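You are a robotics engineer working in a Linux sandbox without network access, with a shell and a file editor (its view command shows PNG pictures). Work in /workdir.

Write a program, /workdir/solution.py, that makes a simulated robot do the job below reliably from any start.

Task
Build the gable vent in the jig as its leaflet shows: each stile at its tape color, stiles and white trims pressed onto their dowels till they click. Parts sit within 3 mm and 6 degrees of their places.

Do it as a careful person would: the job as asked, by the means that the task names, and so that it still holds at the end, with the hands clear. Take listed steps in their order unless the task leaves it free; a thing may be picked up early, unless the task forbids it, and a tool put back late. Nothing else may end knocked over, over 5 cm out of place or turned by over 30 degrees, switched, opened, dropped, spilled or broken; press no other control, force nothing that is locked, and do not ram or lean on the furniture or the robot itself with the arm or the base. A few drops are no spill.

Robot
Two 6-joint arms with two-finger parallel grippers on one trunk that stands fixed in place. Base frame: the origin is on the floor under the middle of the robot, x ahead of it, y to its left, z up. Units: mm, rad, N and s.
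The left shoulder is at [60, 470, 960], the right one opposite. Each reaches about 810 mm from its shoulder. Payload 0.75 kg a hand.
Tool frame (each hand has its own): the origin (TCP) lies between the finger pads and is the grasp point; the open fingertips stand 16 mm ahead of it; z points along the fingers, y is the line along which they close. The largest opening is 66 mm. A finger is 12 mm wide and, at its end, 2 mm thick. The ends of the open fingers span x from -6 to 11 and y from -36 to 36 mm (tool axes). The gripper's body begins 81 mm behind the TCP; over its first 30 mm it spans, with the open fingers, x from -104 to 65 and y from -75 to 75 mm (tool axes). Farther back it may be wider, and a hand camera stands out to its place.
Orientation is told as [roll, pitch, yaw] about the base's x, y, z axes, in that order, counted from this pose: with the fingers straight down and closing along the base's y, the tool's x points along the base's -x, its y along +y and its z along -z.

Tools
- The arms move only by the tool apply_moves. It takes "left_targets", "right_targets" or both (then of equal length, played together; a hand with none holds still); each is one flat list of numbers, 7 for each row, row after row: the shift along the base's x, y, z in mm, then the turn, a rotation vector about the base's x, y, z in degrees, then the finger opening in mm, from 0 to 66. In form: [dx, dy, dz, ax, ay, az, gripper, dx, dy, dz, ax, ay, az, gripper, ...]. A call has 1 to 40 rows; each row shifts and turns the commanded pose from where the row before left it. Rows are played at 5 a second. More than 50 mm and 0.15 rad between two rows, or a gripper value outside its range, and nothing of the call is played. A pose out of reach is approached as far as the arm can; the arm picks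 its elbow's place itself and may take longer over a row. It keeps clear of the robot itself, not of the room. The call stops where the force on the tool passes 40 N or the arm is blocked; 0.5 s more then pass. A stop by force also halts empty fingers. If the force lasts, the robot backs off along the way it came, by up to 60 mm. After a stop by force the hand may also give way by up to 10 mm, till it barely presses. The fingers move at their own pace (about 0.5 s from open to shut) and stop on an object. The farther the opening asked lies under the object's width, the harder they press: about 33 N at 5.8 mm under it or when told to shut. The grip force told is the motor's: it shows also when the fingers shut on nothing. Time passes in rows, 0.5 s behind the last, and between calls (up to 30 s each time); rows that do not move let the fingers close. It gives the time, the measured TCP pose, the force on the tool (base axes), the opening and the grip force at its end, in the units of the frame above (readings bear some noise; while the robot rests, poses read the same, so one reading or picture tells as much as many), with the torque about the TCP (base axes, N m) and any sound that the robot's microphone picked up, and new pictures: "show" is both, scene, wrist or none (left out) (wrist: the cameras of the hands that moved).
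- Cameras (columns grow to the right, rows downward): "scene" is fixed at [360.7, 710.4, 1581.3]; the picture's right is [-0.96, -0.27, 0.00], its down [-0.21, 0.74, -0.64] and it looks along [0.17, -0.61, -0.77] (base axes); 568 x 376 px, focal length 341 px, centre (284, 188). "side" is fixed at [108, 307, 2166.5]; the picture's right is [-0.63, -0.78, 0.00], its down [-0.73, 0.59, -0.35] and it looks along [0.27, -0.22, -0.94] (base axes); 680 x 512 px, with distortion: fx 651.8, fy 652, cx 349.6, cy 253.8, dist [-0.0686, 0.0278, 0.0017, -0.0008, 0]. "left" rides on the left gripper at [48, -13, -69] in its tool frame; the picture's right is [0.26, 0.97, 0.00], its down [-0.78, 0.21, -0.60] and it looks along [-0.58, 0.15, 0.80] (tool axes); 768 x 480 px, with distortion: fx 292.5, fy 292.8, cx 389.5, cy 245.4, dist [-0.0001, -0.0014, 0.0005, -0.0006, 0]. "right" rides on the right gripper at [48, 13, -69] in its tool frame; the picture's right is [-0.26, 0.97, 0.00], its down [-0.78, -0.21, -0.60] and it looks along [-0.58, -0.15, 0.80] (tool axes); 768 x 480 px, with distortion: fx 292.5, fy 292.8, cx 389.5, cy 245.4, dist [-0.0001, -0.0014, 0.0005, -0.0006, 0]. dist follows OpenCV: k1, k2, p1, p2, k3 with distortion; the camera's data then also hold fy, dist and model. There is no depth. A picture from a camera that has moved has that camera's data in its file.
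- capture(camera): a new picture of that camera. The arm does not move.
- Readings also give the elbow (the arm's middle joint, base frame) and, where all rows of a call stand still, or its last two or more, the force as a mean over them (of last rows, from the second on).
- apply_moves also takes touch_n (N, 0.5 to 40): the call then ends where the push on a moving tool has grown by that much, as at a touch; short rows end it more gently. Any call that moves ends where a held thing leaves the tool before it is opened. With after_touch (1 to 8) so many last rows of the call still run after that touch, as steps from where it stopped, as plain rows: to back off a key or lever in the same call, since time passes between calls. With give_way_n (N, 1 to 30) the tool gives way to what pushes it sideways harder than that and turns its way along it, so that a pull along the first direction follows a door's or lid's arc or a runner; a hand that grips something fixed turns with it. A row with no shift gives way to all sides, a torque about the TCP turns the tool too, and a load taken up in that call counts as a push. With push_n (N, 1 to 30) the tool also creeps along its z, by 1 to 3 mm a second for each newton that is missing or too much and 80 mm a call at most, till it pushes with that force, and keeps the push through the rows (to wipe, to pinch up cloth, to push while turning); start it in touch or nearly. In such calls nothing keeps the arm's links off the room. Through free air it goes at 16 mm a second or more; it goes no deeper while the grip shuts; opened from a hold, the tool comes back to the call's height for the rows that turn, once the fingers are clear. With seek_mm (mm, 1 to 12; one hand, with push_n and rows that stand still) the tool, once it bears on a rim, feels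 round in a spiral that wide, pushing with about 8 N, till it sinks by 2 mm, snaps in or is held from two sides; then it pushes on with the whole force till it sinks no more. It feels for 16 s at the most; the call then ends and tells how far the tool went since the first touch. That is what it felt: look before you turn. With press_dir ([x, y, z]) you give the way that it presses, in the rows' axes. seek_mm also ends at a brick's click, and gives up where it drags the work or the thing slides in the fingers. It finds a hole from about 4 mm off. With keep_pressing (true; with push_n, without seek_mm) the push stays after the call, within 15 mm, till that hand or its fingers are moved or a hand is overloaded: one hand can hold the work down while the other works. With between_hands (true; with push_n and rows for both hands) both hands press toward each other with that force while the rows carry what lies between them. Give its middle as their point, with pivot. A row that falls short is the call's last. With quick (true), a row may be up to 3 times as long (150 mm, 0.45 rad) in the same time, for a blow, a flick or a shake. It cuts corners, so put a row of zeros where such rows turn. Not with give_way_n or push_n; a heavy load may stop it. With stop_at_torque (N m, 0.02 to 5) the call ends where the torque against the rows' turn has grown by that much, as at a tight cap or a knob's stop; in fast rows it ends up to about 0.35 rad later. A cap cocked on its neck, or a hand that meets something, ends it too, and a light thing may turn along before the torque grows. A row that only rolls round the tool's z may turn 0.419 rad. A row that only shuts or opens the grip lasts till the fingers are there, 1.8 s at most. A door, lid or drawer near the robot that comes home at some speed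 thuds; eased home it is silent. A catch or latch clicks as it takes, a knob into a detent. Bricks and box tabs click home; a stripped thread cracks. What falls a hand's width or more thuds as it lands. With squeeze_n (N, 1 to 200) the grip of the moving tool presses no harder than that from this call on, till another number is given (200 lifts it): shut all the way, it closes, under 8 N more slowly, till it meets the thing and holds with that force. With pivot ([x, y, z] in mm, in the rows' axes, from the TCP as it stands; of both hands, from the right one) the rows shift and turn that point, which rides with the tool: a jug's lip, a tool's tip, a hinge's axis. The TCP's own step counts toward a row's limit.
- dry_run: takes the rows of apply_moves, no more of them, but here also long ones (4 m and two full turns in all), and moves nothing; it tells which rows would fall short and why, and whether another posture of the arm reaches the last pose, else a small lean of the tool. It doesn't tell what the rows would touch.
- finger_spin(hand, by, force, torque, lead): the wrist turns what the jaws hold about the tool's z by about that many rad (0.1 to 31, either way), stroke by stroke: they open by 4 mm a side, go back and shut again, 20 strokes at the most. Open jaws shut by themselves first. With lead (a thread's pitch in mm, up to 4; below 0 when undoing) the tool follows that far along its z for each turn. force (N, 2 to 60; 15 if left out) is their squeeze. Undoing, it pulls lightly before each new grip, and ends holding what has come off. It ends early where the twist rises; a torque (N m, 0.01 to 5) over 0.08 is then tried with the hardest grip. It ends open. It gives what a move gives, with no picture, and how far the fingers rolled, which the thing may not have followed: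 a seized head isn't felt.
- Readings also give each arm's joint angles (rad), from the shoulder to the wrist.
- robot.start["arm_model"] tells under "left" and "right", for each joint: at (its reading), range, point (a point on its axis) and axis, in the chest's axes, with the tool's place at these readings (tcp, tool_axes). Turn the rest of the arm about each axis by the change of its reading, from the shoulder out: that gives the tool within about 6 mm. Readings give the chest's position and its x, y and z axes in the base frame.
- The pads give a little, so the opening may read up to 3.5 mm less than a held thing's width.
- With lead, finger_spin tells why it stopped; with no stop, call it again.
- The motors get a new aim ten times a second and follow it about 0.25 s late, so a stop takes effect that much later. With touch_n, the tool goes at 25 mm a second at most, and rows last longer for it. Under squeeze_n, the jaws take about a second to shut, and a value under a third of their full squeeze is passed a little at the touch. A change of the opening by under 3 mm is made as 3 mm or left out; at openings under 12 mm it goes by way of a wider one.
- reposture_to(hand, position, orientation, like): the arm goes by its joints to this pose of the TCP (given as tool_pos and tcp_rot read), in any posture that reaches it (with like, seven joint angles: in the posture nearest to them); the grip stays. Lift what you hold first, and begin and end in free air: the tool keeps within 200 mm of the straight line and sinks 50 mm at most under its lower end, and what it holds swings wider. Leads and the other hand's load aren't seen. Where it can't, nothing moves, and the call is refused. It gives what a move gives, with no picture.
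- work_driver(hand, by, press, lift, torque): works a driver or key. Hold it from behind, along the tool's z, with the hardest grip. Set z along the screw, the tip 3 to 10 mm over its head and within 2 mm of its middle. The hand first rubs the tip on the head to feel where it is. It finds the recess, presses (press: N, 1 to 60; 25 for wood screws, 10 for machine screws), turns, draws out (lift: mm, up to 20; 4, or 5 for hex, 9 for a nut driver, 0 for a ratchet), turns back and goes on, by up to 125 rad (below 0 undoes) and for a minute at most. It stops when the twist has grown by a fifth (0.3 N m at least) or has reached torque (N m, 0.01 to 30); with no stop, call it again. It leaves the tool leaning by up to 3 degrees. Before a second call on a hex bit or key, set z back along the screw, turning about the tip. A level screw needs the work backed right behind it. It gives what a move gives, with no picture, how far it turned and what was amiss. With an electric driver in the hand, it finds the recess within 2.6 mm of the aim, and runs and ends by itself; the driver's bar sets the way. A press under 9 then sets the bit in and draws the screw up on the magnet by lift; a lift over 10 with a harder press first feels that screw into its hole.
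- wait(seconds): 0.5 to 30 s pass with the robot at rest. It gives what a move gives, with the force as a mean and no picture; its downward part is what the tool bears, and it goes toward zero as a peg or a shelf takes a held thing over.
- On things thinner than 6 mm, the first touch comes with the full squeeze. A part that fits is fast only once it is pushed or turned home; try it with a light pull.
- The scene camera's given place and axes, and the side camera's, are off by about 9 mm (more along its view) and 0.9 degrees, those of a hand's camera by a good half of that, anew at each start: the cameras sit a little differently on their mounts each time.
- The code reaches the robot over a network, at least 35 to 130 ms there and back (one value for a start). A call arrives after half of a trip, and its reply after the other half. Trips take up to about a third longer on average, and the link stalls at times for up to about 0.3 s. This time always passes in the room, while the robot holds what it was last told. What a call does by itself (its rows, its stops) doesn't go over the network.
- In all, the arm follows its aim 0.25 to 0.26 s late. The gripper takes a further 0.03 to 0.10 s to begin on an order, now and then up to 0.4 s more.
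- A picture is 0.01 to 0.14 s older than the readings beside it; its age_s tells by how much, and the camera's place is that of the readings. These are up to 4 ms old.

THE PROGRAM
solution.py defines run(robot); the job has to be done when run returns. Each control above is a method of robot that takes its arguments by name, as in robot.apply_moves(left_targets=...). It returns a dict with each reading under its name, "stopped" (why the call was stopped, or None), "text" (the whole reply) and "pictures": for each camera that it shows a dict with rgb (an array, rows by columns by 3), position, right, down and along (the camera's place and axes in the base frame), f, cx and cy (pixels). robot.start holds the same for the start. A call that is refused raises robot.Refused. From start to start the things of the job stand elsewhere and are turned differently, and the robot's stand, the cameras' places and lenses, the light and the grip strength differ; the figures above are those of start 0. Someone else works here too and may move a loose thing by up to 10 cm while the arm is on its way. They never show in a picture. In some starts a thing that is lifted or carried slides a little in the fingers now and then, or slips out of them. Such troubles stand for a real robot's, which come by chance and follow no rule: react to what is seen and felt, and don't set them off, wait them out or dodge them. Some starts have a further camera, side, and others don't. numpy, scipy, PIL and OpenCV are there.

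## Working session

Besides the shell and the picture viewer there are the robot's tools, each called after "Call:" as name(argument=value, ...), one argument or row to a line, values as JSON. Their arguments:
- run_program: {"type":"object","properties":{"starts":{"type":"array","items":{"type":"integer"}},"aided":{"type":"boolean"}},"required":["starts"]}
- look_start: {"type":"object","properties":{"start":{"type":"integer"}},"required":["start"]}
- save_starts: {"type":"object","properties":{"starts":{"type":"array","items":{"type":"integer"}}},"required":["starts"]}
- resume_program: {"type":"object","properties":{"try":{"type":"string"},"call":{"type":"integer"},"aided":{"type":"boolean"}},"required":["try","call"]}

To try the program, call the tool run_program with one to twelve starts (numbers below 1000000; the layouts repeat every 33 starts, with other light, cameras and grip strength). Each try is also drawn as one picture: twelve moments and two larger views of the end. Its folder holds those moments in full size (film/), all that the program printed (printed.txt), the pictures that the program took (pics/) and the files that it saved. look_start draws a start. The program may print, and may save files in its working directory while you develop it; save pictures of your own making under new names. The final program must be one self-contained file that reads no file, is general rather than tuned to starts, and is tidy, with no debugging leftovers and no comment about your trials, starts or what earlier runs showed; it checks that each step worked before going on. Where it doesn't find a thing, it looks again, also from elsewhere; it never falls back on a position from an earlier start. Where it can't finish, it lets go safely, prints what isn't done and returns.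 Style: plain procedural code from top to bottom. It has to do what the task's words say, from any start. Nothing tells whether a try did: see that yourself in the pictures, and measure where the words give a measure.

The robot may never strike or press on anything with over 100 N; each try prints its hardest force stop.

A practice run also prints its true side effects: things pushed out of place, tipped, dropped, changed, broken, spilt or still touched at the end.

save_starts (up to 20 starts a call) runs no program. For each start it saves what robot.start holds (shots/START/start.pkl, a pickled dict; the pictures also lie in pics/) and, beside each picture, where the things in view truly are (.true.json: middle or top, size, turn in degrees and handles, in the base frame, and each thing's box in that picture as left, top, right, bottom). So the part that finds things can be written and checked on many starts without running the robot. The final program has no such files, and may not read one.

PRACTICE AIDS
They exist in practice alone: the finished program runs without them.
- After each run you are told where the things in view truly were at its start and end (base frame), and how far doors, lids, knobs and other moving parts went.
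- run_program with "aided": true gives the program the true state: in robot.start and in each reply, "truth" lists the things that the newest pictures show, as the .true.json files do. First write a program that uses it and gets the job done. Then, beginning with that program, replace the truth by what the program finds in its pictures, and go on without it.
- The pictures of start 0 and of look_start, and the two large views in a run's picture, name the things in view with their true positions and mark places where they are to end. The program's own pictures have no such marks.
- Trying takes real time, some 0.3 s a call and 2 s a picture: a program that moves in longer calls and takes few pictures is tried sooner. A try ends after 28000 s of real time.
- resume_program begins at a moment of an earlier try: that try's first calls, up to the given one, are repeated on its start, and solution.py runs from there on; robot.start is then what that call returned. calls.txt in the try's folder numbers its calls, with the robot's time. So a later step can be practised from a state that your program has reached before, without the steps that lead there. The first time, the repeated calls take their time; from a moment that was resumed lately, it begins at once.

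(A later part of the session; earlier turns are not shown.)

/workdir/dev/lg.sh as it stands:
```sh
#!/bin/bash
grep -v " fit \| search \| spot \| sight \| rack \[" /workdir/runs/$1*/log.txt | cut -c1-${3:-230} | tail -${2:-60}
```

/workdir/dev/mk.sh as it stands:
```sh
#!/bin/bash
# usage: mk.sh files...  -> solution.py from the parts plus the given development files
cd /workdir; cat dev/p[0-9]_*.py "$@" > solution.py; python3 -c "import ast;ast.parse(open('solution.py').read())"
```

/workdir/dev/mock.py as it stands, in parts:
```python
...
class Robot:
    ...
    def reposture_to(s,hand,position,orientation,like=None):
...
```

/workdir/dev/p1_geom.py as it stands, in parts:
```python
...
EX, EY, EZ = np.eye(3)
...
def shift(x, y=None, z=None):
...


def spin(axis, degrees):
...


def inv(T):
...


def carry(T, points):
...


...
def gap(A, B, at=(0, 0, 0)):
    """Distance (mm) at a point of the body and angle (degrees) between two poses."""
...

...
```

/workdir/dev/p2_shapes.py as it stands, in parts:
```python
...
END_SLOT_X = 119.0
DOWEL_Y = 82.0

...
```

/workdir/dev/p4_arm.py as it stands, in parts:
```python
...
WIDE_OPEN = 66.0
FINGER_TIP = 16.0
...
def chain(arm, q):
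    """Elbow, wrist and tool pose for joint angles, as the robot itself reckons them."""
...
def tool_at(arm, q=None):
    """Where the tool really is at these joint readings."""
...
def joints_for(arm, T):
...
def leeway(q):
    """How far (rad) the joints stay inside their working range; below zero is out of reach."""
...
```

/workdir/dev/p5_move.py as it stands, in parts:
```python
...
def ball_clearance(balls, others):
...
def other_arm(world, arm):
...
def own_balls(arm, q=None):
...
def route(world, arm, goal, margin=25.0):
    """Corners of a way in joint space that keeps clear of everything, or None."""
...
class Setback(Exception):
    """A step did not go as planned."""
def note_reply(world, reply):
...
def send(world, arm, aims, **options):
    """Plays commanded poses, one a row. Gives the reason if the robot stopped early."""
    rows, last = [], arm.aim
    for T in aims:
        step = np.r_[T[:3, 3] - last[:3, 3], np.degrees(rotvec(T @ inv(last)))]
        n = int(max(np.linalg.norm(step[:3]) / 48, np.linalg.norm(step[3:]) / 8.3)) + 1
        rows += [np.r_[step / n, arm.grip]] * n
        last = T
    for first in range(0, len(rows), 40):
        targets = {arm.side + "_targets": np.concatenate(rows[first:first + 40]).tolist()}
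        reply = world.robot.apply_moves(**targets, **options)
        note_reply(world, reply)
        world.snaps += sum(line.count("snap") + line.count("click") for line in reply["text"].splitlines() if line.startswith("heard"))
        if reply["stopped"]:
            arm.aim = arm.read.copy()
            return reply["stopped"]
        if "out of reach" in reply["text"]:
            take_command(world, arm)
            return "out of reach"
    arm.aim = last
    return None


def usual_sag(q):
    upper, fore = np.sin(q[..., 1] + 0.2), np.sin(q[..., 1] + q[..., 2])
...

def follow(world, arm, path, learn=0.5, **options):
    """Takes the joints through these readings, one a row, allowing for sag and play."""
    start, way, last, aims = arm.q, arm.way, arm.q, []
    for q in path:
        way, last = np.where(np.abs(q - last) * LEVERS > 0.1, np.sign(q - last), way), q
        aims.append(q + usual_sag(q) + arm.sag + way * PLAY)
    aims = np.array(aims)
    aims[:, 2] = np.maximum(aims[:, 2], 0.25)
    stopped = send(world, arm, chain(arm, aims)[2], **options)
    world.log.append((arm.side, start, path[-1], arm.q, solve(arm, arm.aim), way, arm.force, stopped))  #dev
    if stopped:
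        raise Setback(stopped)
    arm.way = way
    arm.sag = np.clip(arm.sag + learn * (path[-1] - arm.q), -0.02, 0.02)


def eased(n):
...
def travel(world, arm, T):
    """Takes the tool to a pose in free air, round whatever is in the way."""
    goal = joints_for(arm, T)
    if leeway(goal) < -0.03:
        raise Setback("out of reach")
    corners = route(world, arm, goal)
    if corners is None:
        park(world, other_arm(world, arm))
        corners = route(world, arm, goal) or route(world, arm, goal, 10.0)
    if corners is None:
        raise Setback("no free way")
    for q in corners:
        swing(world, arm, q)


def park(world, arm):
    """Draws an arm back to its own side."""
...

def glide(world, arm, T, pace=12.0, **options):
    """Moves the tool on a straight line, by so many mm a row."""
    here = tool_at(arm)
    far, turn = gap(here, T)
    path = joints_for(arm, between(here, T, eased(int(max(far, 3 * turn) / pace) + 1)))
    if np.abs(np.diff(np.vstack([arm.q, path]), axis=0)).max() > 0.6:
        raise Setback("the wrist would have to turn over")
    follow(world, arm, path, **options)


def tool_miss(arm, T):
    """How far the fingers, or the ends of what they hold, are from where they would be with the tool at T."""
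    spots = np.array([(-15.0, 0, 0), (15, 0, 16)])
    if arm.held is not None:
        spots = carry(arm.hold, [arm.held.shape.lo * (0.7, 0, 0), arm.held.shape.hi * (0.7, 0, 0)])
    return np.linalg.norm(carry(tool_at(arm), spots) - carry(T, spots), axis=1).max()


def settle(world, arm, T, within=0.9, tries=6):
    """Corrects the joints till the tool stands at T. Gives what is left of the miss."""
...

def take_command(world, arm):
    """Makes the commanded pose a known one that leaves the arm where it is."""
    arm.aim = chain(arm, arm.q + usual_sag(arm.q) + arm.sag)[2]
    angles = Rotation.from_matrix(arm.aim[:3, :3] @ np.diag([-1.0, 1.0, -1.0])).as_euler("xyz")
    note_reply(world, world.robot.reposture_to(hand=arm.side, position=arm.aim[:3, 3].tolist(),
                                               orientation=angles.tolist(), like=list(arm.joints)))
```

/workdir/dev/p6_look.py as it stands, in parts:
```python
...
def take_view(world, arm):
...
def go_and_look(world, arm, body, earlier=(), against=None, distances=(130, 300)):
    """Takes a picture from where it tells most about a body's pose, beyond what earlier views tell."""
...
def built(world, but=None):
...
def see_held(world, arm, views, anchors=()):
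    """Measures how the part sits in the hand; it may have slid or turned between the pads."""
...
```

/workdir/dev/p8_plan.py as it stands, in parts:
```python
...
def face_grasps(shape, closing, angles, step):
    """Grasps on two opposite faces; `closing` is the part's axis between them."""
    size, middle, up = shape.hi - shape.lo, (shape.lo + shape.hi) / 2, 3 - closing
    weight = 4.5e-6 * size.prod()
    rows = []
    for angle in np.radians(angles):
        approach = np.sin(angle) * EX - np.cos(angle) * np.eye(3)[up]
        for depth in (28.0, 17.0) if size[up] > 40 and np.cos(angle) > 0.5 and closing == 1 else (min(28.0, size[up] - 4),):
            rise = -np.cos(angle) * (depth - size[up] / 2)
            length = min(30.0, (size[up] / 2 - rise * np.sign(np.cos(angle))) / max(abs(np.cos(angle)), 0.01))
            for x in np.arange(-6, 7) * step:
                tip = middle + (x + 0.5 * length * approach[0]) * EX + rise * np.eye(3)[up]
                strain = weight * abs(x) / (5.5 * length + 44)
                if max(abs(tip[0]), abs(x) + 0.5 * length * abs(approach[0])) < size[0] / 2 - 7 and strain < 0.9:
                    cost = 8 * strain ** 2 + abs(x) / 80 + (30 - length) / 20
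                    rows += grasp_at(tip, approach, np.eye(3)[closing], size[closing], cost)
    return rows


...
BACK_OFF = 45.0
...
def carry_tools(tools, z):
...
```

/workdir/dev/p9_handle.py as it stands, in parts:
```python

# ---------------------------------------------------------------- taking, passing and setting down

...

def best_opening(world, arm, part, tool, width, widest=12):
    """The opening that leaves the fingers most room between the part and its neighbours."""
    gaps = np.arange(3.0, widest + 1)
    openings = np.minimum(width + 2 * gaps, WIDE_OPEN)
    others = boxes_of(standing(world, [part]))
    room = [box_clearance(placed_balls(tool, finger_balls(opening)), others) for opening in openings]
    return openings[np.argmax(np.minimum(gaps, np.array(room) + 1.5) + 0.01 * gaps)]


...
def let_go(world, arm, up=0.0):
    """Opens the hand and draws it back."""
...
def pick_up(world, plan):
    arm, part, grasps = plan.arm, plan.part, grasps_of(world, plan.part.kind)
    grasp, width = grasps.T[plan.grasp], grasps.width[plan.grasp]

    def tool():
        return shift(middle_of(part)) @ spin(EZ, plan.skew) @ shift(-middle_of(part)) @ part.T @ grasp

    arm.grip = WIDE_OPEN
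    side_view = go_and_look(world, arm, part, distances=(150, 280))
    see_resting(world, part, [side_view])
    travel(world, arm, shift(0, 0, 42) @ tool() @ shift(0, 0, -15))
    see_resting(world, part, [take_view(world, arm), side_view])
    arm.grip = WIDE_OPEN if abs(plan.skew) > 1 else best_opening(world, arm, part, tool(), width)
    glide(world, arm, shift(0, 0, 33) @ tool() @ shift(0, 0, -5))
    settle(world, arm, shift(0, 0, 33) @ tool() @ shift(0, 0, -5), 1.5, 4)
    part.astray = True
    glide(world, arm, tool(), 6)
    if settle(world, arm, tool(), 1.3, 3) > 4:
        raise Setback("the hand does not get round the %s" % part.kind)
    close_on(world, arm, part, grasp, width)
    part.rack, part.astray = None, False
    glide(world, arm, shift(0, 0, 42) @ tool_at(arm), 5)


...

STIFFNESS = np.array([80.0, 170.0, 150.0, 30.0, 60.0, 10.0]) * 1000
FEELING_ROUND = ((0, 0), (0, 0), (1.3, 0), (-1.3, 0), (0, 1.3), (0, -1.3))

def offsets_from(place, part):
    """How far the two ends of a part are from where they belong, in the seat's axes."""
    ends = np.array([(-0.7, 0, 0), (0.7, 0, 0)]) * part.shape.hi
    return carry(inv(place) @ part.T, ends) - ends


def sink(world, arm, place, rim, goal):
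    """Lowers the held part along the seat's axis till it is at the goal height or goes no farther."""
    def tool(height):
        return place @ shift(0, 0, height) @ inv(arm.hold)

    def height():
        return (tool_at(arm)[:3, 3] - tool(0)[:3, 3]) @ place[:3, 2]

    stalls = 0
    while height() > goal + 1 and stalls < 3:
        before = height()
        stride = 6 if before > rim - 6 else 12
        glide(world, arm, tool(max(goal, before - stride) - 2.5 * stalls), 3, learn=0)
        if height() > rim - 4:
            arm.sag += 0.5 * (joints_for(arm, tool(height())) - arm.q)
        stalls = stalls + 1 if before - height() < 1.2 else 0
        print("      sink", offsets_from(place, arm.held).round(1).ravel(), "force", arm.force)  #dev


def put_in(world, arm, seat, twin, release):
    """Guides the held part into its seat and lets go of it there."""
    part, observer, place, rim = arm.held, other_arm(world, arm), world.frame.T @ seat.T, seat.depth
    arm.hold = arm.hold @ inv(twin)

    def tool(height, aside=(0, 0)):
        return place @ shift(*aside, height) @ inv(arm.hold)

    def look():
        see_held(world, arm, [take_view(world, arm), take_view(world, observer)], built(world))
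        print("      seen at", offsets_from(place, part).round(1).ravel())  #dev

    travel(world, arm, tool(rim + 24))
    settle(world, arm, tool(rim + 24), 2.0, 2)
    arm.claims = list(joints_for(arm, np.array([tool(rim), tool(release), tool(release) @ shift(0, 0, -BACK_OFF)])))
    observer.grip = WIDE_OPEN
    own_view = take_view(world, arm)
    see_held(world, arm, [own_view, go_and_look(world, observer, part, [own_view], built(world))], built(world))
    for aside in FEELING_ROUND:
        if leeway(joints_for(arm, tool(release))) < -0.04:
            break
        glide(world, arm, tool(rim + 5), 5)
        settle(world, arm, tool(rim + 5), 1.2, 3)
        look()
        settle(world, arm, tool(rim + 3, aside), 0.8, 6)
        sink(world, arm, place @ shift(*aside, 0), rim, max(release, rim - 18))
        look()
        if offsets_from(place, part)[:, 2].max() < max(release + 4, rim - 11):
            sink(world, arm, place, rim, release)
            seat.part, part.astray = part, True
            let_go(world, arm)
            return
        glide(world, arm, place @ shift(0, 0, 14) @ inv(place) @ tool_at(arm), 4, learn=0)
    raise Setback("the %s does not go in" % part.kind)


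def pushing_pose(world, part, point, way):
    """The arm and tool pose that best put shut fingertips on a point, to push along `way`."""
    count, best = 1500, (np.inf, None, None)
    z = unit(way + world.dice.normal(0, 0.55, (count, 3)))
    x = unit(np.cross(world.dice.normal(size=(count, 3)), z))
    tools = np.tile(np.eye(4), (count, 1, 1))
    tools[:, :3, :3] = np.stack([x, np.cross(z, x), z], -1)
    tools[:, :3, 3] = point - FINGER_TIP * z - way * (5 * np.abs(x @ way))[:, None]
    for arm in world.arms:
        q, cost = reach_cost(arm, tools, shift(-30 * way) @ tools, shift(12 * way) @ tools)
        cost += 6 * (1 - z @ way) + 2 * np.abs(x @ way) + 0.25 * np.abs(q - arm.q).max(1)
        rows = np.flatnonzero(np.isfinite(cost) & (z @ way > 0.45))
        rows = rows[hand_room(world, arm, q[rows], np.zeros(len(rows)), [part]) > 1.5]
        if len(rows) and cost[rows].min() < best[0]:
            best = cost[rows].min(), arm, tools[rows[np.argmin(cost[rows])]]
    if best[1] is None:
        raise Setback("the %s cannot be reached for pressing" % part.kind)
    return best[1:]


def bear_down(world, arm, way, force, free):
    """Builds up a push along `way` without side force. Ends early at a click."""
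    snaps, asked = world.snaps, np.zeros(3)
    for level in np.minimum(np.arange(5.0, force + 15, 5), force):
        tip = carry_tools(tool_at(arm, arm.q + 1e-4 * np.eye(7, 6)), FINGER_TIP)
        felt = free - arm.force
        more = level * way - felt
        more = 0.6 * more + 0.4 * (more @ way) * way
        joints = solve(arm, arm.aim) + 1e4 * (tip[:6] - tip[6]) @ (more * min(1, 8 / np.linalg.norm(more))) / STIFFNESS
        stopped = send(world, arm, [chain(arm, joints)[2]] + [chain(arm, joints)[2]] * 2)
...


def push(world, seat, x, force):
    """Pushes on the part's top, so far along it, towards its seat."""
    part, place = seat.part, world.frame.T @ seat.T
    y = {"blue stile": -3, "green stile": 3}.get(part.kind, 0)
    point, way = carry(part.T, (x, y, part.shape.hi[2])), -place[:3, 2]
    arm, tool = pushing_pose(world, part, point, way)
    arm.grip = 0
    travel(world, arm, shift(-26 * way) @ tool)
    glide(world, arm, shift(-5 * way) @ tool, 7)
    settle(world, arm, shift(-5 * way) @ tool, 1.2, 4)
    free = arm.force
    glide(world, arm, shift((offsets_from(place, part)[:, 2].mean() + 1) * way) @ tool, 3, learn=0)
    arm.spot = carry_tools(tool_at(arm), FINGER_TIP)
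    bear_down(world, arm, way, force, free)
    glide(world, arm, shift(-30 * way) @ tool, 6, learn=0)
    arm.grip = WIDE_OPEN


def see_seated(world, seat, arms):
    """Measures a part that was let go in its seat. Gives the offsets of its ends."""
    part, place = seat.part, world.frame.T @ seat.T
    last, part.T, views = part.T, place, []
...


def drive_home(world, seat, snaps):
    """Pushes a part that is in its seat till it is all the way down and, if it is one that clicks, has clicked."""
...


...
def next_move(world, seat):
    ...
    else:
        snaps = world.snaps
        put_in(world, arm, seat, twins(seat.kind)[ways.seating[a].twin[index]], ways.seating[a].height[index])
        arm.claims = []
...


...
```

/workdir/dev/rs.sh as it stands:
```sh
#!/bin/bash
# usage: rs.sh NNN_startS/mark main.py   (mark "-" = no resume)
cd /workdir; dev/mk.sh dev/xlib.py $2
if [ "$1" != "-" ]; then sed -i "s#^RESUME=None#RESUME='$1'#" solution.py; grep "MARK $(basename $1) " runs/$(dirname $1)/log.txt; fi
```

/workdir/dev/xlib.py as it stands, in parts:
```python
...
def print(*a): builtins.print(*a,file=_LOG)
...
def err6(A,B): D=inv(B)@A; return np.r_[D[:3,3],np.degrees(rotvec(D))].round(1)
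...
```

```bash
cd /workdir; python3 - <<'E'
import re
def sub(f,a,b,n=1):
    s=open(f).read(); assert a in s,(f,a); open(f,'w').write(s.replace(a,b,n))
def between(f,a,b,new):
    s=open(f).read(); i=s.index(a); j=s.index(b,i) if b else len(s); open(f,'w').write(s[:i]+new+s[j:])
open('dev/ed.py','w').write('''def sub(f,a,b,n=1):
    f='/workdir/dev/'+f; s=open(f).read(); assert a in s,(f,a); open(f,'w').write(s.replace(a,b,n))
def cut(f,a,b,new):
    f='/workdir/dev/'+f; s=open(f).read(); i=s.index(a); j=s.index(b,i+1) if b else len(s); open(f,'w').write(s[:i]+new+s[j:])
''')
exec(open('dev/ed.py').read())
cut('p5_move.py','def take_command',None,'''def guess_command(arm):
    arm.aim = chain(arm, arm.q + usual_sag(arm.q) + arm.sag)[2]


def take_command(world, arm):
    """Makes the commanded pose a known one that leaves the arm where it is."""
    guess_command(arm)
    angles = Rotation.from_matrix(arm.aim[:3, :3] @ np.diag([-1.0, 1.0, -1.0])).as_euler("xyz")
    try:
        note_reply(world, world.robot.reposture_to(hand=arm.side, position=arm.aim[:3, 3].tolist(),
                                                   orientation=angles.tolist(), like=list(arm.joints)))
    except world.robot.Refused:
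        print("      reposture refused")  #dev
        pass


def make_room(world, arm, tools):
    """Draws the other arm back if it is in the way of these tool poses."""
    other = other_arm(world, arm)
    if other.held is None and ball_clearance(own_balls(arm, joints_for(arm, np.array(tools))), own_balls(other)).min() < 25:
        park(world, other)
''')
sub('p5_move.py','''    corners = route(world, arm, goal)
    if corners is None:
        park(''','''    make_room(world, arm, [T])
    corners = route(world, arm, goal)
    if corners is None:
        park(''')
sub('p5_move.py','''    arm.aim = last
    return None
''','''    arm.aim = last
    if "push_n" in options:
        guess_command(arm)
    return None
''')
cut('p9_handle.py','STIFFNESS =','def offsets_from','')
cut('p9_handle.py','def sink(','def pushing_pose','''def put_in(world, arm, seat, twin, release):
    """Guides the held part into its seat and lets go of it there."""
    part, observer, place, rim = arm.held, other_arm(world, arm), world.frame.T @ seat.T, seat.depth
    arm.hold = arm.hold @ inv(twin)

    def tool(height):
        return place @ shift(0, 0, height) @ inv(arm.hold)

    def look():
        see_held(world, arm, [take_view(world, arm), take_view(world, observer)], built(world))
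        print("      seen at", offsets_from(place, part).round(1).ravel())  #dev
        return offsets_from(place, part)[:, 2]

    def raise_by(distance):
        glide(world, arm, shift(distance * place[:3, 2]) @ tool_at(arm), 4, learn=0)

    make_room(world, arm, [tool(rim), tool(release)])
    travel(world, arm, tool(rim + 24))
    settle(world, arm, tool(rim + 24), 2.0, 2)
    arm.claims = list(joints_for(arm, np.array([tool(rim), tool(release), tool(release) @ shift(0, 0, -BACK_OFF)])))
    observer.grip = WIDE_OPEN
    own_view = take_view(world, arm)
    see_held(world, arm, [own_view, go_and_look(world, observer, part, [own_view], built(world))], built(world))
    for reach in (2.5, 3.5, 4.5):
        if leeway(joints_for(arm, tool(release))) < -0.04:
            break
        glide(world, arm, tool(rim + 6), 5)
        settle(world, arm, tool(rim + 6), 1.2, 3)
        look()
        settle(world, arm, tool(rim + 2.5), 0.9, 5)
        send(world, arm, [arm.aim] * 2, push_n=6, seek_mm=reach, press_dir=(-place[:3, 2]).tolist())
        print("      felt", offsets_from(place, part).round(1).ravel(), arm.force)  #dev
        heights = look()
        if heights.max() < max(rim - 12, rim / 2):
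            if heights.mean() < release - 4:
                raise_by(release - 2 - heights.mean())
            seat.part, part.astray = part, True
            let_go(world, arm)
            return
        raise_by(rim + 10 - heights.min())
    raise Setback("the %s does not go in" % part.kind)


''')
cut('p9_handle.py','def bear_down','def see_seated','''def push(world, seat, x, force):
    """Pushes on the part's top, so far along it, towards its seat."""
    part, place = seat.part, world.frame.T @ seat.T
    y = {"blue stile": -3, "green stile": 3}.get(part.kind, 0)
    point, way = carry(part.T, (x, y, part.shape.hi[2])), -place[:3, 2]
    arm, tool = pushing_pose(world, part, point, way)
    arm.grip = 0
    make_room(world, arm, [tool, shift(offsets_from(place, part)[:, 2].max() * way) @ tool])
    travel(world, arm, shift(-26 * way) @ tool)
    glide(world, arm, shift(-5 * way) @ tool, 7)
    settle(world, arm, shift(-5 * way) @ tool, 1.2, 4)
    for level, rows in ((4, 6), (force, 12), (1, 8)):
        stopped = send(world, arm, [arm.aim] * rows, push_n=level, give_way_n=2, press_dir=way.tolist())
        print("      press", arm.side, level, arm.force, err6(tool_at(arm) @ shift(0, 0, 16), tool @ shift(0, 0, 16)), (carry_tools(tool_at(arm), 16) - carry_tools(tool, 16)).round(1))  #dev
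        if stopped:
            break
    glide(world, arm, shift(-30 * way) @ tool, 6, learn=0)
    take_command(world, arm)


''')
cut('p9_handle.py','def drive_home','# ------','''def drive_home(world, seat):
    """Pushes a part that is in its seat till it is all the way down and, if it is one that clicks, has clicked."""
    part = seat.part
    reach = {"end board": 55, "slat": 45, "short trim": 30}.get(part.kind, 65)
    if seat.clicks and world.snaps == seat.snaps:
        push(world, seat, 0, 26)
    for attempt, force in enumerate((30, 30, 30, 30, 0) if seat.clicks else (6, 10, 14, 18, 0)):
        offsets = see_seated(world, seat, world.arms)
        heights = offsets[:, 2]
        if np.abs(offsets[:, :2]).max() > (3.0 if seat.clicks else 6.0) or heights.max() > seat.depth - 2:
            break
        if heights.max() < 1.6 and (not seat.clicks or world.snaps > seat.snaps):
            part.T, part.placed, part.astray = world.frame.T @ seat.T, True, False
            return
        if force:
            end = np.sign(heights[1] - heights[0]) if np.ptp(heights) > 1.5 else (0, 1, -1)[attempt % 3]
            push(world, seat, end * reach, force)
    raise Setback("the %s is not home" % part.kind)


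''')
sub('p9_handle.py','''        snaps = world.snaps
''','''        seat.snaps = world.snaps
''')
sub('p9_handle.py','drive_home(world, seat, snaps)','drive_home(world, seat)')
sub('p9_handle.py','''    arm.grip = WIDE_OPEN
    side_view = go_and_look(world, arm, part, distances=(150, 280))''','''    arm.grip = WIDE_OPEN
    make_room(world, arm, [tool()])
    side_view = go_and_look(world, arm, part, distances=(150, 280))''')
E
dev/rs.sh 018_start7/known dev/x6.py; cat dev/x6.py
```

```text
MARK known 58
def main(world):
    if not RESUME:
        world.frame=make_body('frame',flat(500,0,740,-90)); world.parts=[]; world.grasps={}; world.steps=leaflet_steps()
        get_to_know(world); mark(world,'known')
    for k,seat in enumerate([s for st in world.steps for s in st]):
        if seat.part is not None and seat.part.placed: continue
        while seat.part is None or not seat.part.placed: next_move(world,seat)
        mark(world,f'seat{k}')
```

Call:
resume_program(
  try="018_start7",
  call=58,
  aided=true,
)

```text
start 7: the program ran to its end; ended at 667 s after 267 calls; force stops 0; side effects: none; picture: runs/022_start7/film.png
truly, at the start (base frame, mm): end board middle [481.0, -238.0, 773.0], turned -91.0 degrees; end board middle [515.0, -239.0, 773.0], turned -91.0 degrees; cedar slat middle [311.0, -236.0, 770.0], turned -91.0 degrees; cedar slat middle [345.0, -236.0, 770.0], turned -91.0 degrees; cedar slat middle [379.0, -237.0, 770.0], turned -91.0 degrees; cedar slat middle [413.0, -237.0, 770.0], turned -91.0 degrees; cedar slat middle [447.0, -238.0, 770.0], turned -91.0 degrees; blue taped stile middle [426.0, 241.0, 767.0], turned 0.0 degrees; green taped stile middle [508.0, 288.0, 767.0], turned 2.0 degrees;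 long trim middle [401.0, 371.0, 749.0], turned -4.0 degrees; long trim middle [568.0, 501.0, 749.0], turned -8.0 degrees; short trim middle [432.0, -420.0, 749.0], turned 176.0 degrees; short trim middle [615.0, -391.0, 749.0], turned -1.0 degrees; slat rack middle [413.0, -237.0, 750.0], turned -91.0 degrees; screen frame middle [430.0, 30.0, 753.0], turned -90.0 degrees; gable vent leaflet middle [698.0, -88.0, 873.0], turned -96.0 degrees
truly, at the end (base frame, mm): end board middle [429.0, -90.0, 779.0], turned 0.0 degrees; end board middle [429.0, 148.0, 779.0], turned 0.0 degrees; cedar slat middle [310.0, -236.0, 770.0], turned -91.0 degrees; cedar slat middle [344.0, -237.0, 770.0], turned -91.0 degrees; cedar slat middle [378.0, -237.0, 770.0], turned -91.0 degrees; cedar slat middle [412.0, -237.0, 770.0], turned -91.0 degrees; cedar slat middle [427.0, -42.0, 788.0], turned 162.0 degrees; blue taped stile middle [350.0, 29.0, 779.0], turned -90.0 degrees; green taped stile middle [508.0, 29.0, 779.0], turned -90.0 degrees; long trim middle [401.0, 371.0, 749.0], turned -4.0 degrees; long trim middle [568.0, 501.0, 749.0], turned -8.0 degrees; short trim middle [432.0, -420.0, 749.0], turned 176.0 degrees; short trim middle [615.0, -391.0, 749.0], turned -1.0 degrees; screen frame middle [429.0, 29.0, 753.0], turned -90.0 degrees; slat rack middle [411.0, -237.0, 750.0], turned -91.0 degrees; gable vent leaflet middle [698.0, -88.0, 873.0], turned -96.0 degrees
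EXCEPTION
```

```bash
cd /workdir; dev/lg.sh 022 110 200
```

```text
  plan green stile left w22x3a30 0.6 pick
      resting green stile [-0.3  0.2  0.2 -0.7  0.1  0.1] True
      resting green stile [-1.3 -1.1 -1.3  0.2  0.1 -0.1] True
      closed left 21.4 of 22.0 squeeze 32.2
  plan green stile left w22x3a30 0.2 seat
      hold change [-0.1 -0.6  1.8  0.6 -0.4  0.3]
      hold change [ 0.2  0.1  0.3 -0.1 -0.1 -0.1]
      seen at [ 0.5 -0.4 20.2  0.5 -0.5 20.4]
  >> 86 the left tool went since the first touch: [-2.5, 1.3, -16.3] | stopped in row 2 (left hand): it sank and bears again, or is held from two sides; the commanded pose is now the measured one
      felt [ 4.   4.1 -4.5  3.9 -0.6 -0.1] [-2.3  1.5  2. ]
      hold change [-3.8 -1.3  4.  -0.6  1.2  1.2]
      seen at [0.  0.9 1.4 0.  0.1 1.9]
      press left 4 [-1.3  2.1  5.1] [ 1.7 -1.2  1.3  0.4  0.1  0.5] [ 0.2 -2.3 -0.9]
  >> 100 heard: snap
      press left 26 [-6.  6. 28.] [  3.9 -12.5   6.1   4.1   0.6   0.7] [  8.4 -11.5  -2.6]
      press left 1 [ 2.4 -3.5  6.4] [ 1.8 -1.7  2.3  1.2  0.2  0.6] [ 0.7 -2.8 -1.9]
      seated at [-0.7  0.2  0.1 -0.7  0.1  0.4]
MARK seat0 107
  plan blue stile left w22x2a20 0.2 pick
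      resting blue stile [-0.4  0.9  0.3 -0.2 -0.   0.1] True
      resting blue stile [ 1.  -1.4 -0.4 -0.1  0.1 -0.2] True
      closed left 21.4 of 22.0 squeeze 32.6
  plan blue stile left w22x2a20 0.2 seat
      hold change [-1.   0.2  0.3  0.2  0.1 -0.2]
      hold change [ 0.1 -0.  -0.1  0.4  0.   0. ]
      seen at [-0.3 -0.  19.1 -0.3 -0.7 19.4]
  >> 137 the left tool went since the first touch: [-4.7, 3.3, -13.7] | stopped in row 2 (left hand): it sank and bears again, or is held from two sides; the commanded pose is now the measured one
      felt [ 2.1 -0.5 -1.5  2.  -0.5  3.6] [-0.1  1.5  2.8]
      hold change [-1.2  0.5  0.9 -0.3  1.3  0.2]
      seen at [ 0.8 -0.2  1.6  0.8  0.3  2.3]
      press left 4 [ 0.4 -0.9 -0.4] [ 0.1  4.5 -0.2 -1.5 -0.2 -0. ] [ 2.6 -3.7  0.4]
  >> 149 heard: snap
      press left 26 [-2.6  4.6 24.3] [-0.  10.9  3.1 -4.4 -0.2  0.1] [ 6.  -9.2 -2.6]
      press left 1 [ 1.3 -2.2  4.3] [ 0.3 -0.1  2.5 -1.4  0.   0. ] [ 0.3  0.2 -2.5]
      seated at [ 0.3  0.2  0.3  0.3 -0.2  0.2]
MARK seat1 156
  plan end board right w12x0a0 0.4 pick
      resting end board [-0.5  0.9 -0.1  0.1  0.1 -0.1] True
      resting end board [ 0.6 -0.6  0.5  0.   0.1 -0.1] True
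      closed right 10.9 of 12.0 squeeze 33.2
  plan end board right w12x0a0 0.3 seat
      hold change [-0.3 -0.1  0.6  0.4  0.1 -0.1]
      hold change [-0.3 -0.1  0.1 -0.3  0.1 -0.1]
      seen at [-0.1 -0.7 49.8 -0.1 -0.7 49.7]
  >> 188 the right tool went since the first touch: [-1.5, -2.7, -16.3] | stopped in row 2 (right hand): it sank and bears again, or is held from two sides; the commanded pose is now the measured one
      felt [-0.4  2.7 30.3 -0.6  0.4 24.3] [1.  1.4 4.9]
      hold change [-2.7  2.   1.5  1.6  9.6  0.5]
      seen at [-1.8  4.  40.5 -4.4  3.1 17.5]
      hold change [-1.5 -2.7 -0.8 -2.1  1.  -1.3]
      seen at [-2.1 -1.2 51.8 -2.2 -4.2 49.9]
  >> 203 the right tool went since the first touch: [-1.3, -0.3, -19.4] | stopped in row 2 (right hand): it sank and bears again, or is held from two sides; the commanded pose is now the measured one
      felt [ 0.8  0.1 18.1  0.8  0.3 19. ] [-2.1 -0.7  2.2]
      hold change [ 0.4  0.1  0.8 -0.  -3.3 -0.3]
      seen at [ 1.3  0.5 16.   1.1  0.2 22.8]
      seated at [ 1.4  0.3 15.2  1.1  0.1 23. ]
      press right 4 [ 0.1 -0.1  1.2] [-0.4  0.5 11.6 -0.2 -0.2 -0. ] [  0.7   0.5 -11.6]
      press right 6 [-1.2 -1.8  9.4] [-0.6  1.2 24.2 -0.5 -0.3  0. ] [  1.2   1.2 -24.2]
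      press right 1 [ 0.  -0.5 -0.6] [ 1.5 -1.8 23.9  0.3  0.2 -0. ] [ -1.4  -1.3 -23.9]
      seated at [-0.5 -0.   0.1 -0.5  0.2  0.2]
MARK seat2 228
  plan end board right w12x49a-50 4.0 pick
      resting end board [-0.5 -1.   0.5  0.1 -0.1  0. ] True
      resting end board [ 0.3 -0.3 -0.7 -0.1 -0.1 -0. ] True
      closed right 10.9 of 12.0 squeeze 32.8
  plan end board right w12x49a-50 4.0 pass
      hold change [ 0.3 -0.   1.5 -0.2 -0.3  0.1]
      hold change [-0.4  0.4 -0.5  0.1  0.2 -0.1]
      closed left 10.9 of 12.0 squeeze 32.6
  plan end board left w12x3a30 0.1 seat
      hold change [ 1.3  0.  -0.3 -0.1  0.4 -0.7]
      hold change [ 0.1  0.1 -0.  -0.1 -0.1  0. ]
      seen at [ 0.6  0.2 50.5  0.6 -0.3 50.1]
  >> 272 the left tool went since the first touch: [-0.5, 1.0, -0.7]
      felt [-0.6  0.5 -1.2 -0.6 -1.3  0.2] [ 6.7 -5.   3.4]
      hold change [-0.7 -0.1  1.3  0.8  1.5  1.2]
      seen at [-1.3 -0.6  1.5 -1.3 -0.3  0.2]
      seated at [-0.4 -0.8 -0.1 -0.4 -0.5 -0.3]
MARK seat3 282
  plan slat right w8x31a-50 3.5 pick
      resting slat [-0.7 -0.7 -0.6 -0.1  0.1  0. ] True
      resting slat [ 0.3  0.4  0.8  0.3 -0.2 -0.1] True
      closed right 6.6 of 8.0 squeeze 33.2
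  plan slat right w8x31a-50 3.5 seat
      hold change [-2.3 -1.5 -9.8  0.5  2.6 -0.7]
      hold change [ 1.9  0.4  0.1  0.  -0.1  0.1]
      seen at [ 1.8  0.3 62.7  1.8  0.5 63.2]
  >> 313 the right tool went since the first touch: [6.2, -10.0, -9.1] | stopped in row 2 (right hand): it sank and bears again, or is held from two sides; the commanded pose is now the measured one
      felt [ 6.4 -5.3 37.4  6.3 -1.  37.8] [-1.  -0.3  0.6]
      hold change [-10.5   0.6  -4.9   0.4  14.8   0.2]
      seen at [-2.4 -5.6 45.4 -5.8 -0.2 19.9]
Traceback (most recent call last):
  File "solution.py", line 2053, in main
    while seat.part is None or not seat.part.placed: next_move(world,seat)
                                                     ~~~~~~~~~^^^^^^^^^^^^
  File "solution.py", line 1942, in next_move
    drive_home(world, seat)
    ~~~~~~~~~~^^^^^^^^^^^^^
  File "solution.py", line 1899, in drive_home
    offsets = see_seated(world, seat, world.arms)
  File "solution.py", line 1887, in see_seated
    raise Setback("the %s is not seen in its seat" % part.kind)
<run_path>.Setback: the slat is not seen in its seat
```

```bash
cd /workdir; grep " fit slat" runs/022*/log.txt | cut -c1-100; cat dev/mont.py | head -20; cd runs/022_start7; python3 ../../dev/mont.py ../../tmp/m.jpg 2 0.85 $(grep " fit slat" log.txt | head -6 | awk '{printf "v%03d_fit.jpg ",$1}')
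```

```text
   127 fit slat right 0.87 68 0.84 165 13.39
   128 fit slat left 0.82 97 0.84 165 13.39
   129 fit slat right 0.85 67 0.87 169 7.2
   130 fit slat left 0.88 102 0.87 169 7.2
   131 fit slat right 0.81 61 0.9 165 15.94
   132 fit slat left 0.95 104 0.9 165 15.94
   133 fit slat left 0.3 49 0.25 93 6.05
   134 fit slat right 0.21 44 0.25 93 6.05
import cv2,numpy as np,sys
# usage: mont.py out cols scale files...
out,cols,sc=sys.argv[1],int(sys.argv[2]),float(sys.argv[3])
ims=[]
for f in sys.argv[4:]:
    im=cv2.imread(f); im=cv2.resize(im,(int(768*sc),int(480*sc)),interpolation=cv2.INTER_AREA if sc<1 else cv2.INTER_CUBIC)
    cv2.putText(im,f.split('/')[-1][:-4],(4,14),0,0.5,(0,255,255),1); ims.append(im)
while len(ims)%cols: ims.append(np.zeros_like(ims[0]))
cv2.imwrite(out,np.vstack([np.hstack(ims[i:i+cols]) for i in range(0,len(ims),cols)]))
```

View /workdir/tmp/m.jpg

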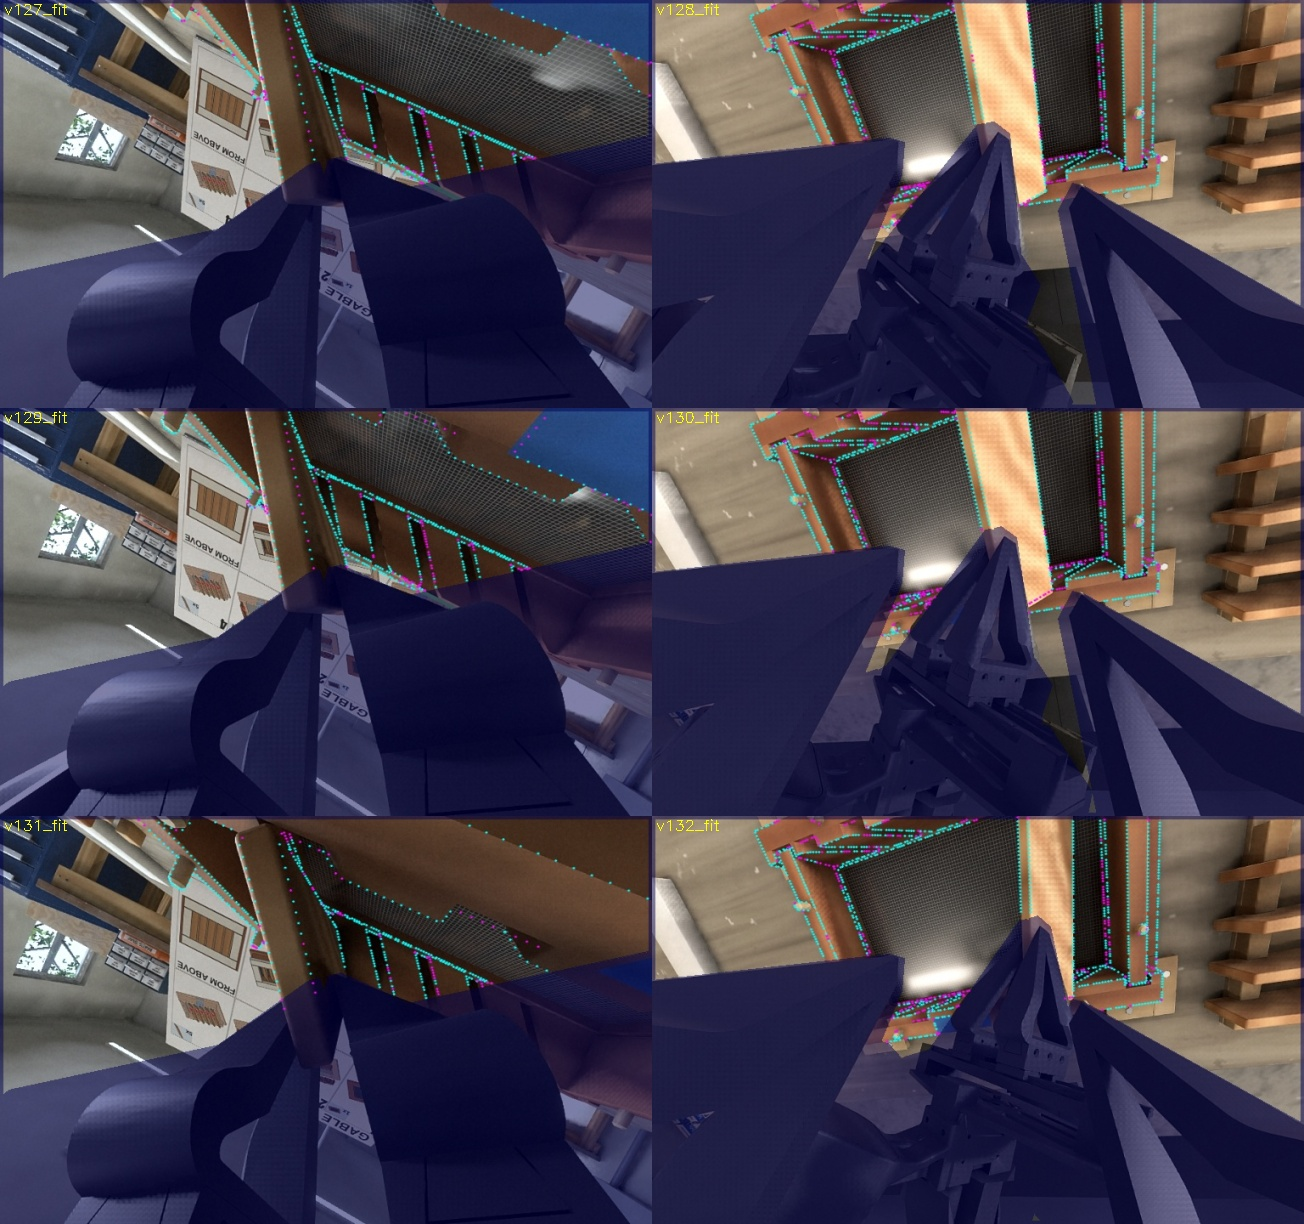

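```bash
cd /workdir; python3 - <<'E'
exec(open('dev/ed.py').read())
cut('p5_move.py','def glide','def tool_miss','''def glide(world, arm, *poses, pace=12.0, learn=0.5):
    """Moves the tool on straight lines through these poses, by so many mm a row."""
    corners, lines = [tool_at(arm), *poses], []
    for A, B in zip(corners, corners[1:]):
        far, turn = gap(A, B)
        lines.append(between(A, B, eased(int(max(far, 3 * turn) / pace) + 1)))
    path = joints_for(arm, np.concatenate(lines))
    if np.abs(np.diff(np.vstack([arm.q, path]), axis=0)).max() > 0.6:
        raise Setback("the wrist would have to turn over")
    follow(world, arm, path, learn)


''')
sub('p5_move.py','def follow(world, arm, path, learn=0.5, **options):','def follow(world, arm, path, learn=0.5):')
sub('p5_move.py','chain(arm, aims)[2], **options)','chain(arm, aims)[2])')
import re
s=open('dev/p9_handle.py').read()
s=re.sub(r'(glide\(world, .*), (\d+)(, learn=0)?\)$',r'\1, pace=\2\3)',s,flags=re.M)
open('dev/p9_handle.py','w').write(s)
cut('p9_handle.py','def put_in','def pushing_pose','''def tipping_in(place, part, rim, end):
    """Poses that lead one end of a board into its slot, push it to the slot's back and then lower the other end."""
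    half = part.shape.hi[0]
    middle = SLOT_BACK - half
    steps = ((3, 3, 6), (3, -8, 6), (-2.5, -8, 6), (-2.5, -9, 0), (middle, -10, 0), (middle, -20, 0))
    return np.array([place @ shift(end * (SLOT_BACK - back), 0, rim + up) @ spin(EY, end * tilt) @ shift(-end * half, 0, 0)
                     for back, up, tilt in steps])


def put_in(world, arm, seat, twin, release):
    """Guides the held part into its seat and lets go of it there."""
    part, observer, place, rim = arm.held, other_arm(world, arm), world.frame.T @ seat.T, seat.depth
    arm.hold = arm.hold @ inv(twin)
    way_in = np.array([place @ shift(0, 0, rim + 2.5)])
    if not seat.clicks:
        way_in = max((tipping_in(place, part, rim, end) for end in (1, -1)),
                     key=lambda poses: leeway(joints_for(arm, poses @ inv(arm.hold))).min())

    def tool(height):
        return place @ shift(0, 0, height) @ inv(arm.hold)

    def above(distance):
        return shift(distance * place[:3, 2]) @ way_in[0] @ inv(arm.hold)

    def look():
        see_held(world, arm, [take_view(world, arm), take_view(world, observer)], built(world))
        print("      seen at", offsets_from(place, part).round(1).ravel())  #dev
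        return offsets_from(place, part)

    def raise_by(distance):
        glide(world, arm, shift(distance * place[:3, 2]) @ tool_at(arm), pace=4, learn=0)

    make_room(world, arm, [above(0), tool(release)])
    travel(world, arm, above(22))
    settle(world, arm, above(22), 2.0, 2)
    arm.claims = list(joints_for(arm, np.array([above(0), tool(release), tool(release) @ shift(0, 0, -BACK_OFF)])))
    observer.grip = WIDE_OPEN
    own_view = take_view(world, arm)
    see_held(world, arm, [own_view, go_and_look(world, observer, part, [own_view], built(world), (185, 320))], built(world))
    for reach in (2.5, 3.5, 4.5):
        if not firmly_held(arm) or leeway(joints_for(arm, tool(release))) < -0.04:
            break
        glide(world, arm, above(4), pace=5)
        settle(world, arm, above(4), 1.2, 3)
        look()
        settle(world, arm, above(0), 0.9, 5)
        if seat.clicks:
            send(world, arm, [arm.aim] * 2, push_n=6, seek_mm=reach, press_dir=(-place[:3, 2]).tolist())
        else:
            glide(world, arm, *(way_in[1:] @ inv(arm.hold)), pace=2.5, learn=0)
        print("      felt", offsets_from(place, part).round(1).ravel(), arm.force)  #dev
        offsets = look()
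        if offsets[:, 2].max() < max(rim - 9, rim / 2) and np.abs(offsets[:, :2]).max() < 3:
            if not seat.clicks:
                glide(world, arm, tool(max(release, offsets[:, 2].min())), tool(release), pace=4, learn=0)
            seat.part, part.astray = part, True
            let_go(world, arm)
            return
        raise_by(rim + 10 - offsets[:, 2].min())
    raise Setback("the %s does not go in" % part.kind)


''')
sub('p9_handle.py','def best_opening','''def firmly_held(arm):
    """Whether enough of the pads' length is still on the part."""
    line = carry(inv(arm.hold), np.arange(FINGER_TIP - 0.5, -14, -1)[:, None] * EZ)
    shape = arm.held.shape
    return arm.width < 7 or ((line > shape.lo) & (line < shape.hi)).all(1).sum() > (7 if "trim" in arm.held.kind else 13)


def best_opening''')
sub('p2_shapes.py','DOWEL_Y = 82.0','SLOT_BACK = 74.0\nDOWEL_Y = 82.0')
sub('p8_plan.py','cost = 8 * strain ** 2 + abs(x) / 80 + (30 - length) / 20','cost = 8 * strain ** 2 + abs(x) / 80 + (30 - length) / 20 + 0.6 * (depth < 20)')
E
grep -n "glide(" dev/p9_handle.py | cut -c1-150; dev/rs.sh 022_start7/seat3 dev/x6.py
```

```text
46:    glide(world, arm, shift(0, 0, up) @ tool_at(arm) @ shift(0, 0, -BACK_OFF), pace=8)
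82:    glide(world, arm, shift(0, 0, 33) @ tool() @ shift(0, 0, -5))
85:    glide(world, arm, tool(), pace=6)
90:    glide(world, arm, shift(0, 0, 42) @ tool_at(arm), pace=5)
136:    glide(world, taker, target @ shift(0, 0, -34))
138:    glide(world, taker, target, pace=7)
142:    glide(world, giver, tool_at(giver) @ shift(0, 0, -20))
150:    glide(world, arm, shift(0, 0, 8) @ place @ inv(arm.hold), pace=6)
152:    glide(world, arm, shift(0, 0, -1.5) @ place @ inv(arm.hold), pace=3, learn=0)
195:        glide(world, arm, shift(distance * place[:3, 2]) @ tool_at(arm), pace=4, learn=0)
207:        glide(world, arm, above(4), pace=5)
214:            glide(world, arm, *(way_in[1:] @ inv(arm.hold)), pace=2.5, learn=0)
219:                glide(world, arm, tool(max(release, offsets[:, 2].min())), tool(release), pace=4, learn=0)
256:    glide(world, arm, shift(-5 * way) @ tool, pace=7)
263:    glide(world, arm, shift(-30 * way) @ tool, pace=6, learn=0)
MARK seat3 282
```

Call:
resume_program(
  try="022_start7",
  call=282,
  aided=true,
)

```text
start 7: the program ran to its end; ended at 1289 s after 438 calls; force stops 0; side effects: gv long0 is still touched; picture: runs/023_start7/film.png
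truly, at the start (base frame, mm): end board middle [481.0, -238.0, 773.0], turned -91.0 degrees; end board middle [515.0, -239.0, 773.0], turned -91.0 degrees; cedar slat middle [311.0, -236.0, 770.0], turned -91.0 degrees; cedar slat middle [345.0, -236.0, 770.0], turned -91.0 degrees; cedar slat middle [379.0, -237.0, 770.0], turned -91.0 degrees; cedar slat middle [413.0, -237.0, 770.0], turned -91.0 degrees; cedar slat middle [447.0, -238.0, 770.0], turned -91.0 degrees; blue taped stile middle [426.0, 241.0, 767.0], turned 0.0 degrees; green taped stile middle [508.0, 288.0, 767.0], turned 2.0 degrees; long trim middle [401.0, 371.0, 749.0], turned -4.0 degrees; long trim middle [568.0, 501.0, 749.0], turned -8.0 degrees; short trim middle [432.0, -420.0, 749.0], turned 176.0 degrees; short trim middle [615.0, -391.0, 749.0], turned -1.0 degrees; slat rack middle [413.0, -237.0, 750.0], turned -91.0 degrees; screen frame middle [430.0, 30.0, 753.0], turned -90.0 degrees; gable vent leaflet middle [698.0, -88.0, 873.0], turned -96.0 degrees
truly, at the end (base frame, mm): end board middle [428.0, -85.0, 803.0], turned 2.0 degrees; end board middle [428.0, 150.0, 779.0], turned 0.0 degrees; cedar slat middle [428.0, -51.0, 772.0], turned 0.0 degrees; cedar slat middle [429.0, -11.0, 772.0], turned 0.0 degrees; cedar slat middle [429.0, 29.0, 772.0], turned 0.0 degrees; cedar slat middle [428.0, 69.0, 772.0], turned 0.0 degrees; cedar slat middle [428.0, 109.0, 772.0], turned 0.0 degrees; blue taped stile middle [350.0, 31.0, 779.0], turned -90.0 degrees; green taped stile middle [508.0, 31.0, 779.0], turned -90.0 degrees; long trim middle [491.0, 51.0, 827.0], turned 92.0 degrees; long trim middle [568.0, 501.0, 749.0], turned -8.0 degrees; short trim middle [432.0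, -420.0, 749.0], turned 176.0 degrees; short trim middle [615.0, -391.0, 749.0], turned -1.0 degrees; screen frame middle [429.0, 31.0, 753.0], turned -90.0 degrees; gable vent leaflet middle [698.0, -88.0, 873.0], turned -96.0 degrees; slat rack middle [413.0, -238.0, 750.0], turned -91.0 degrees
EXCEPTION
```

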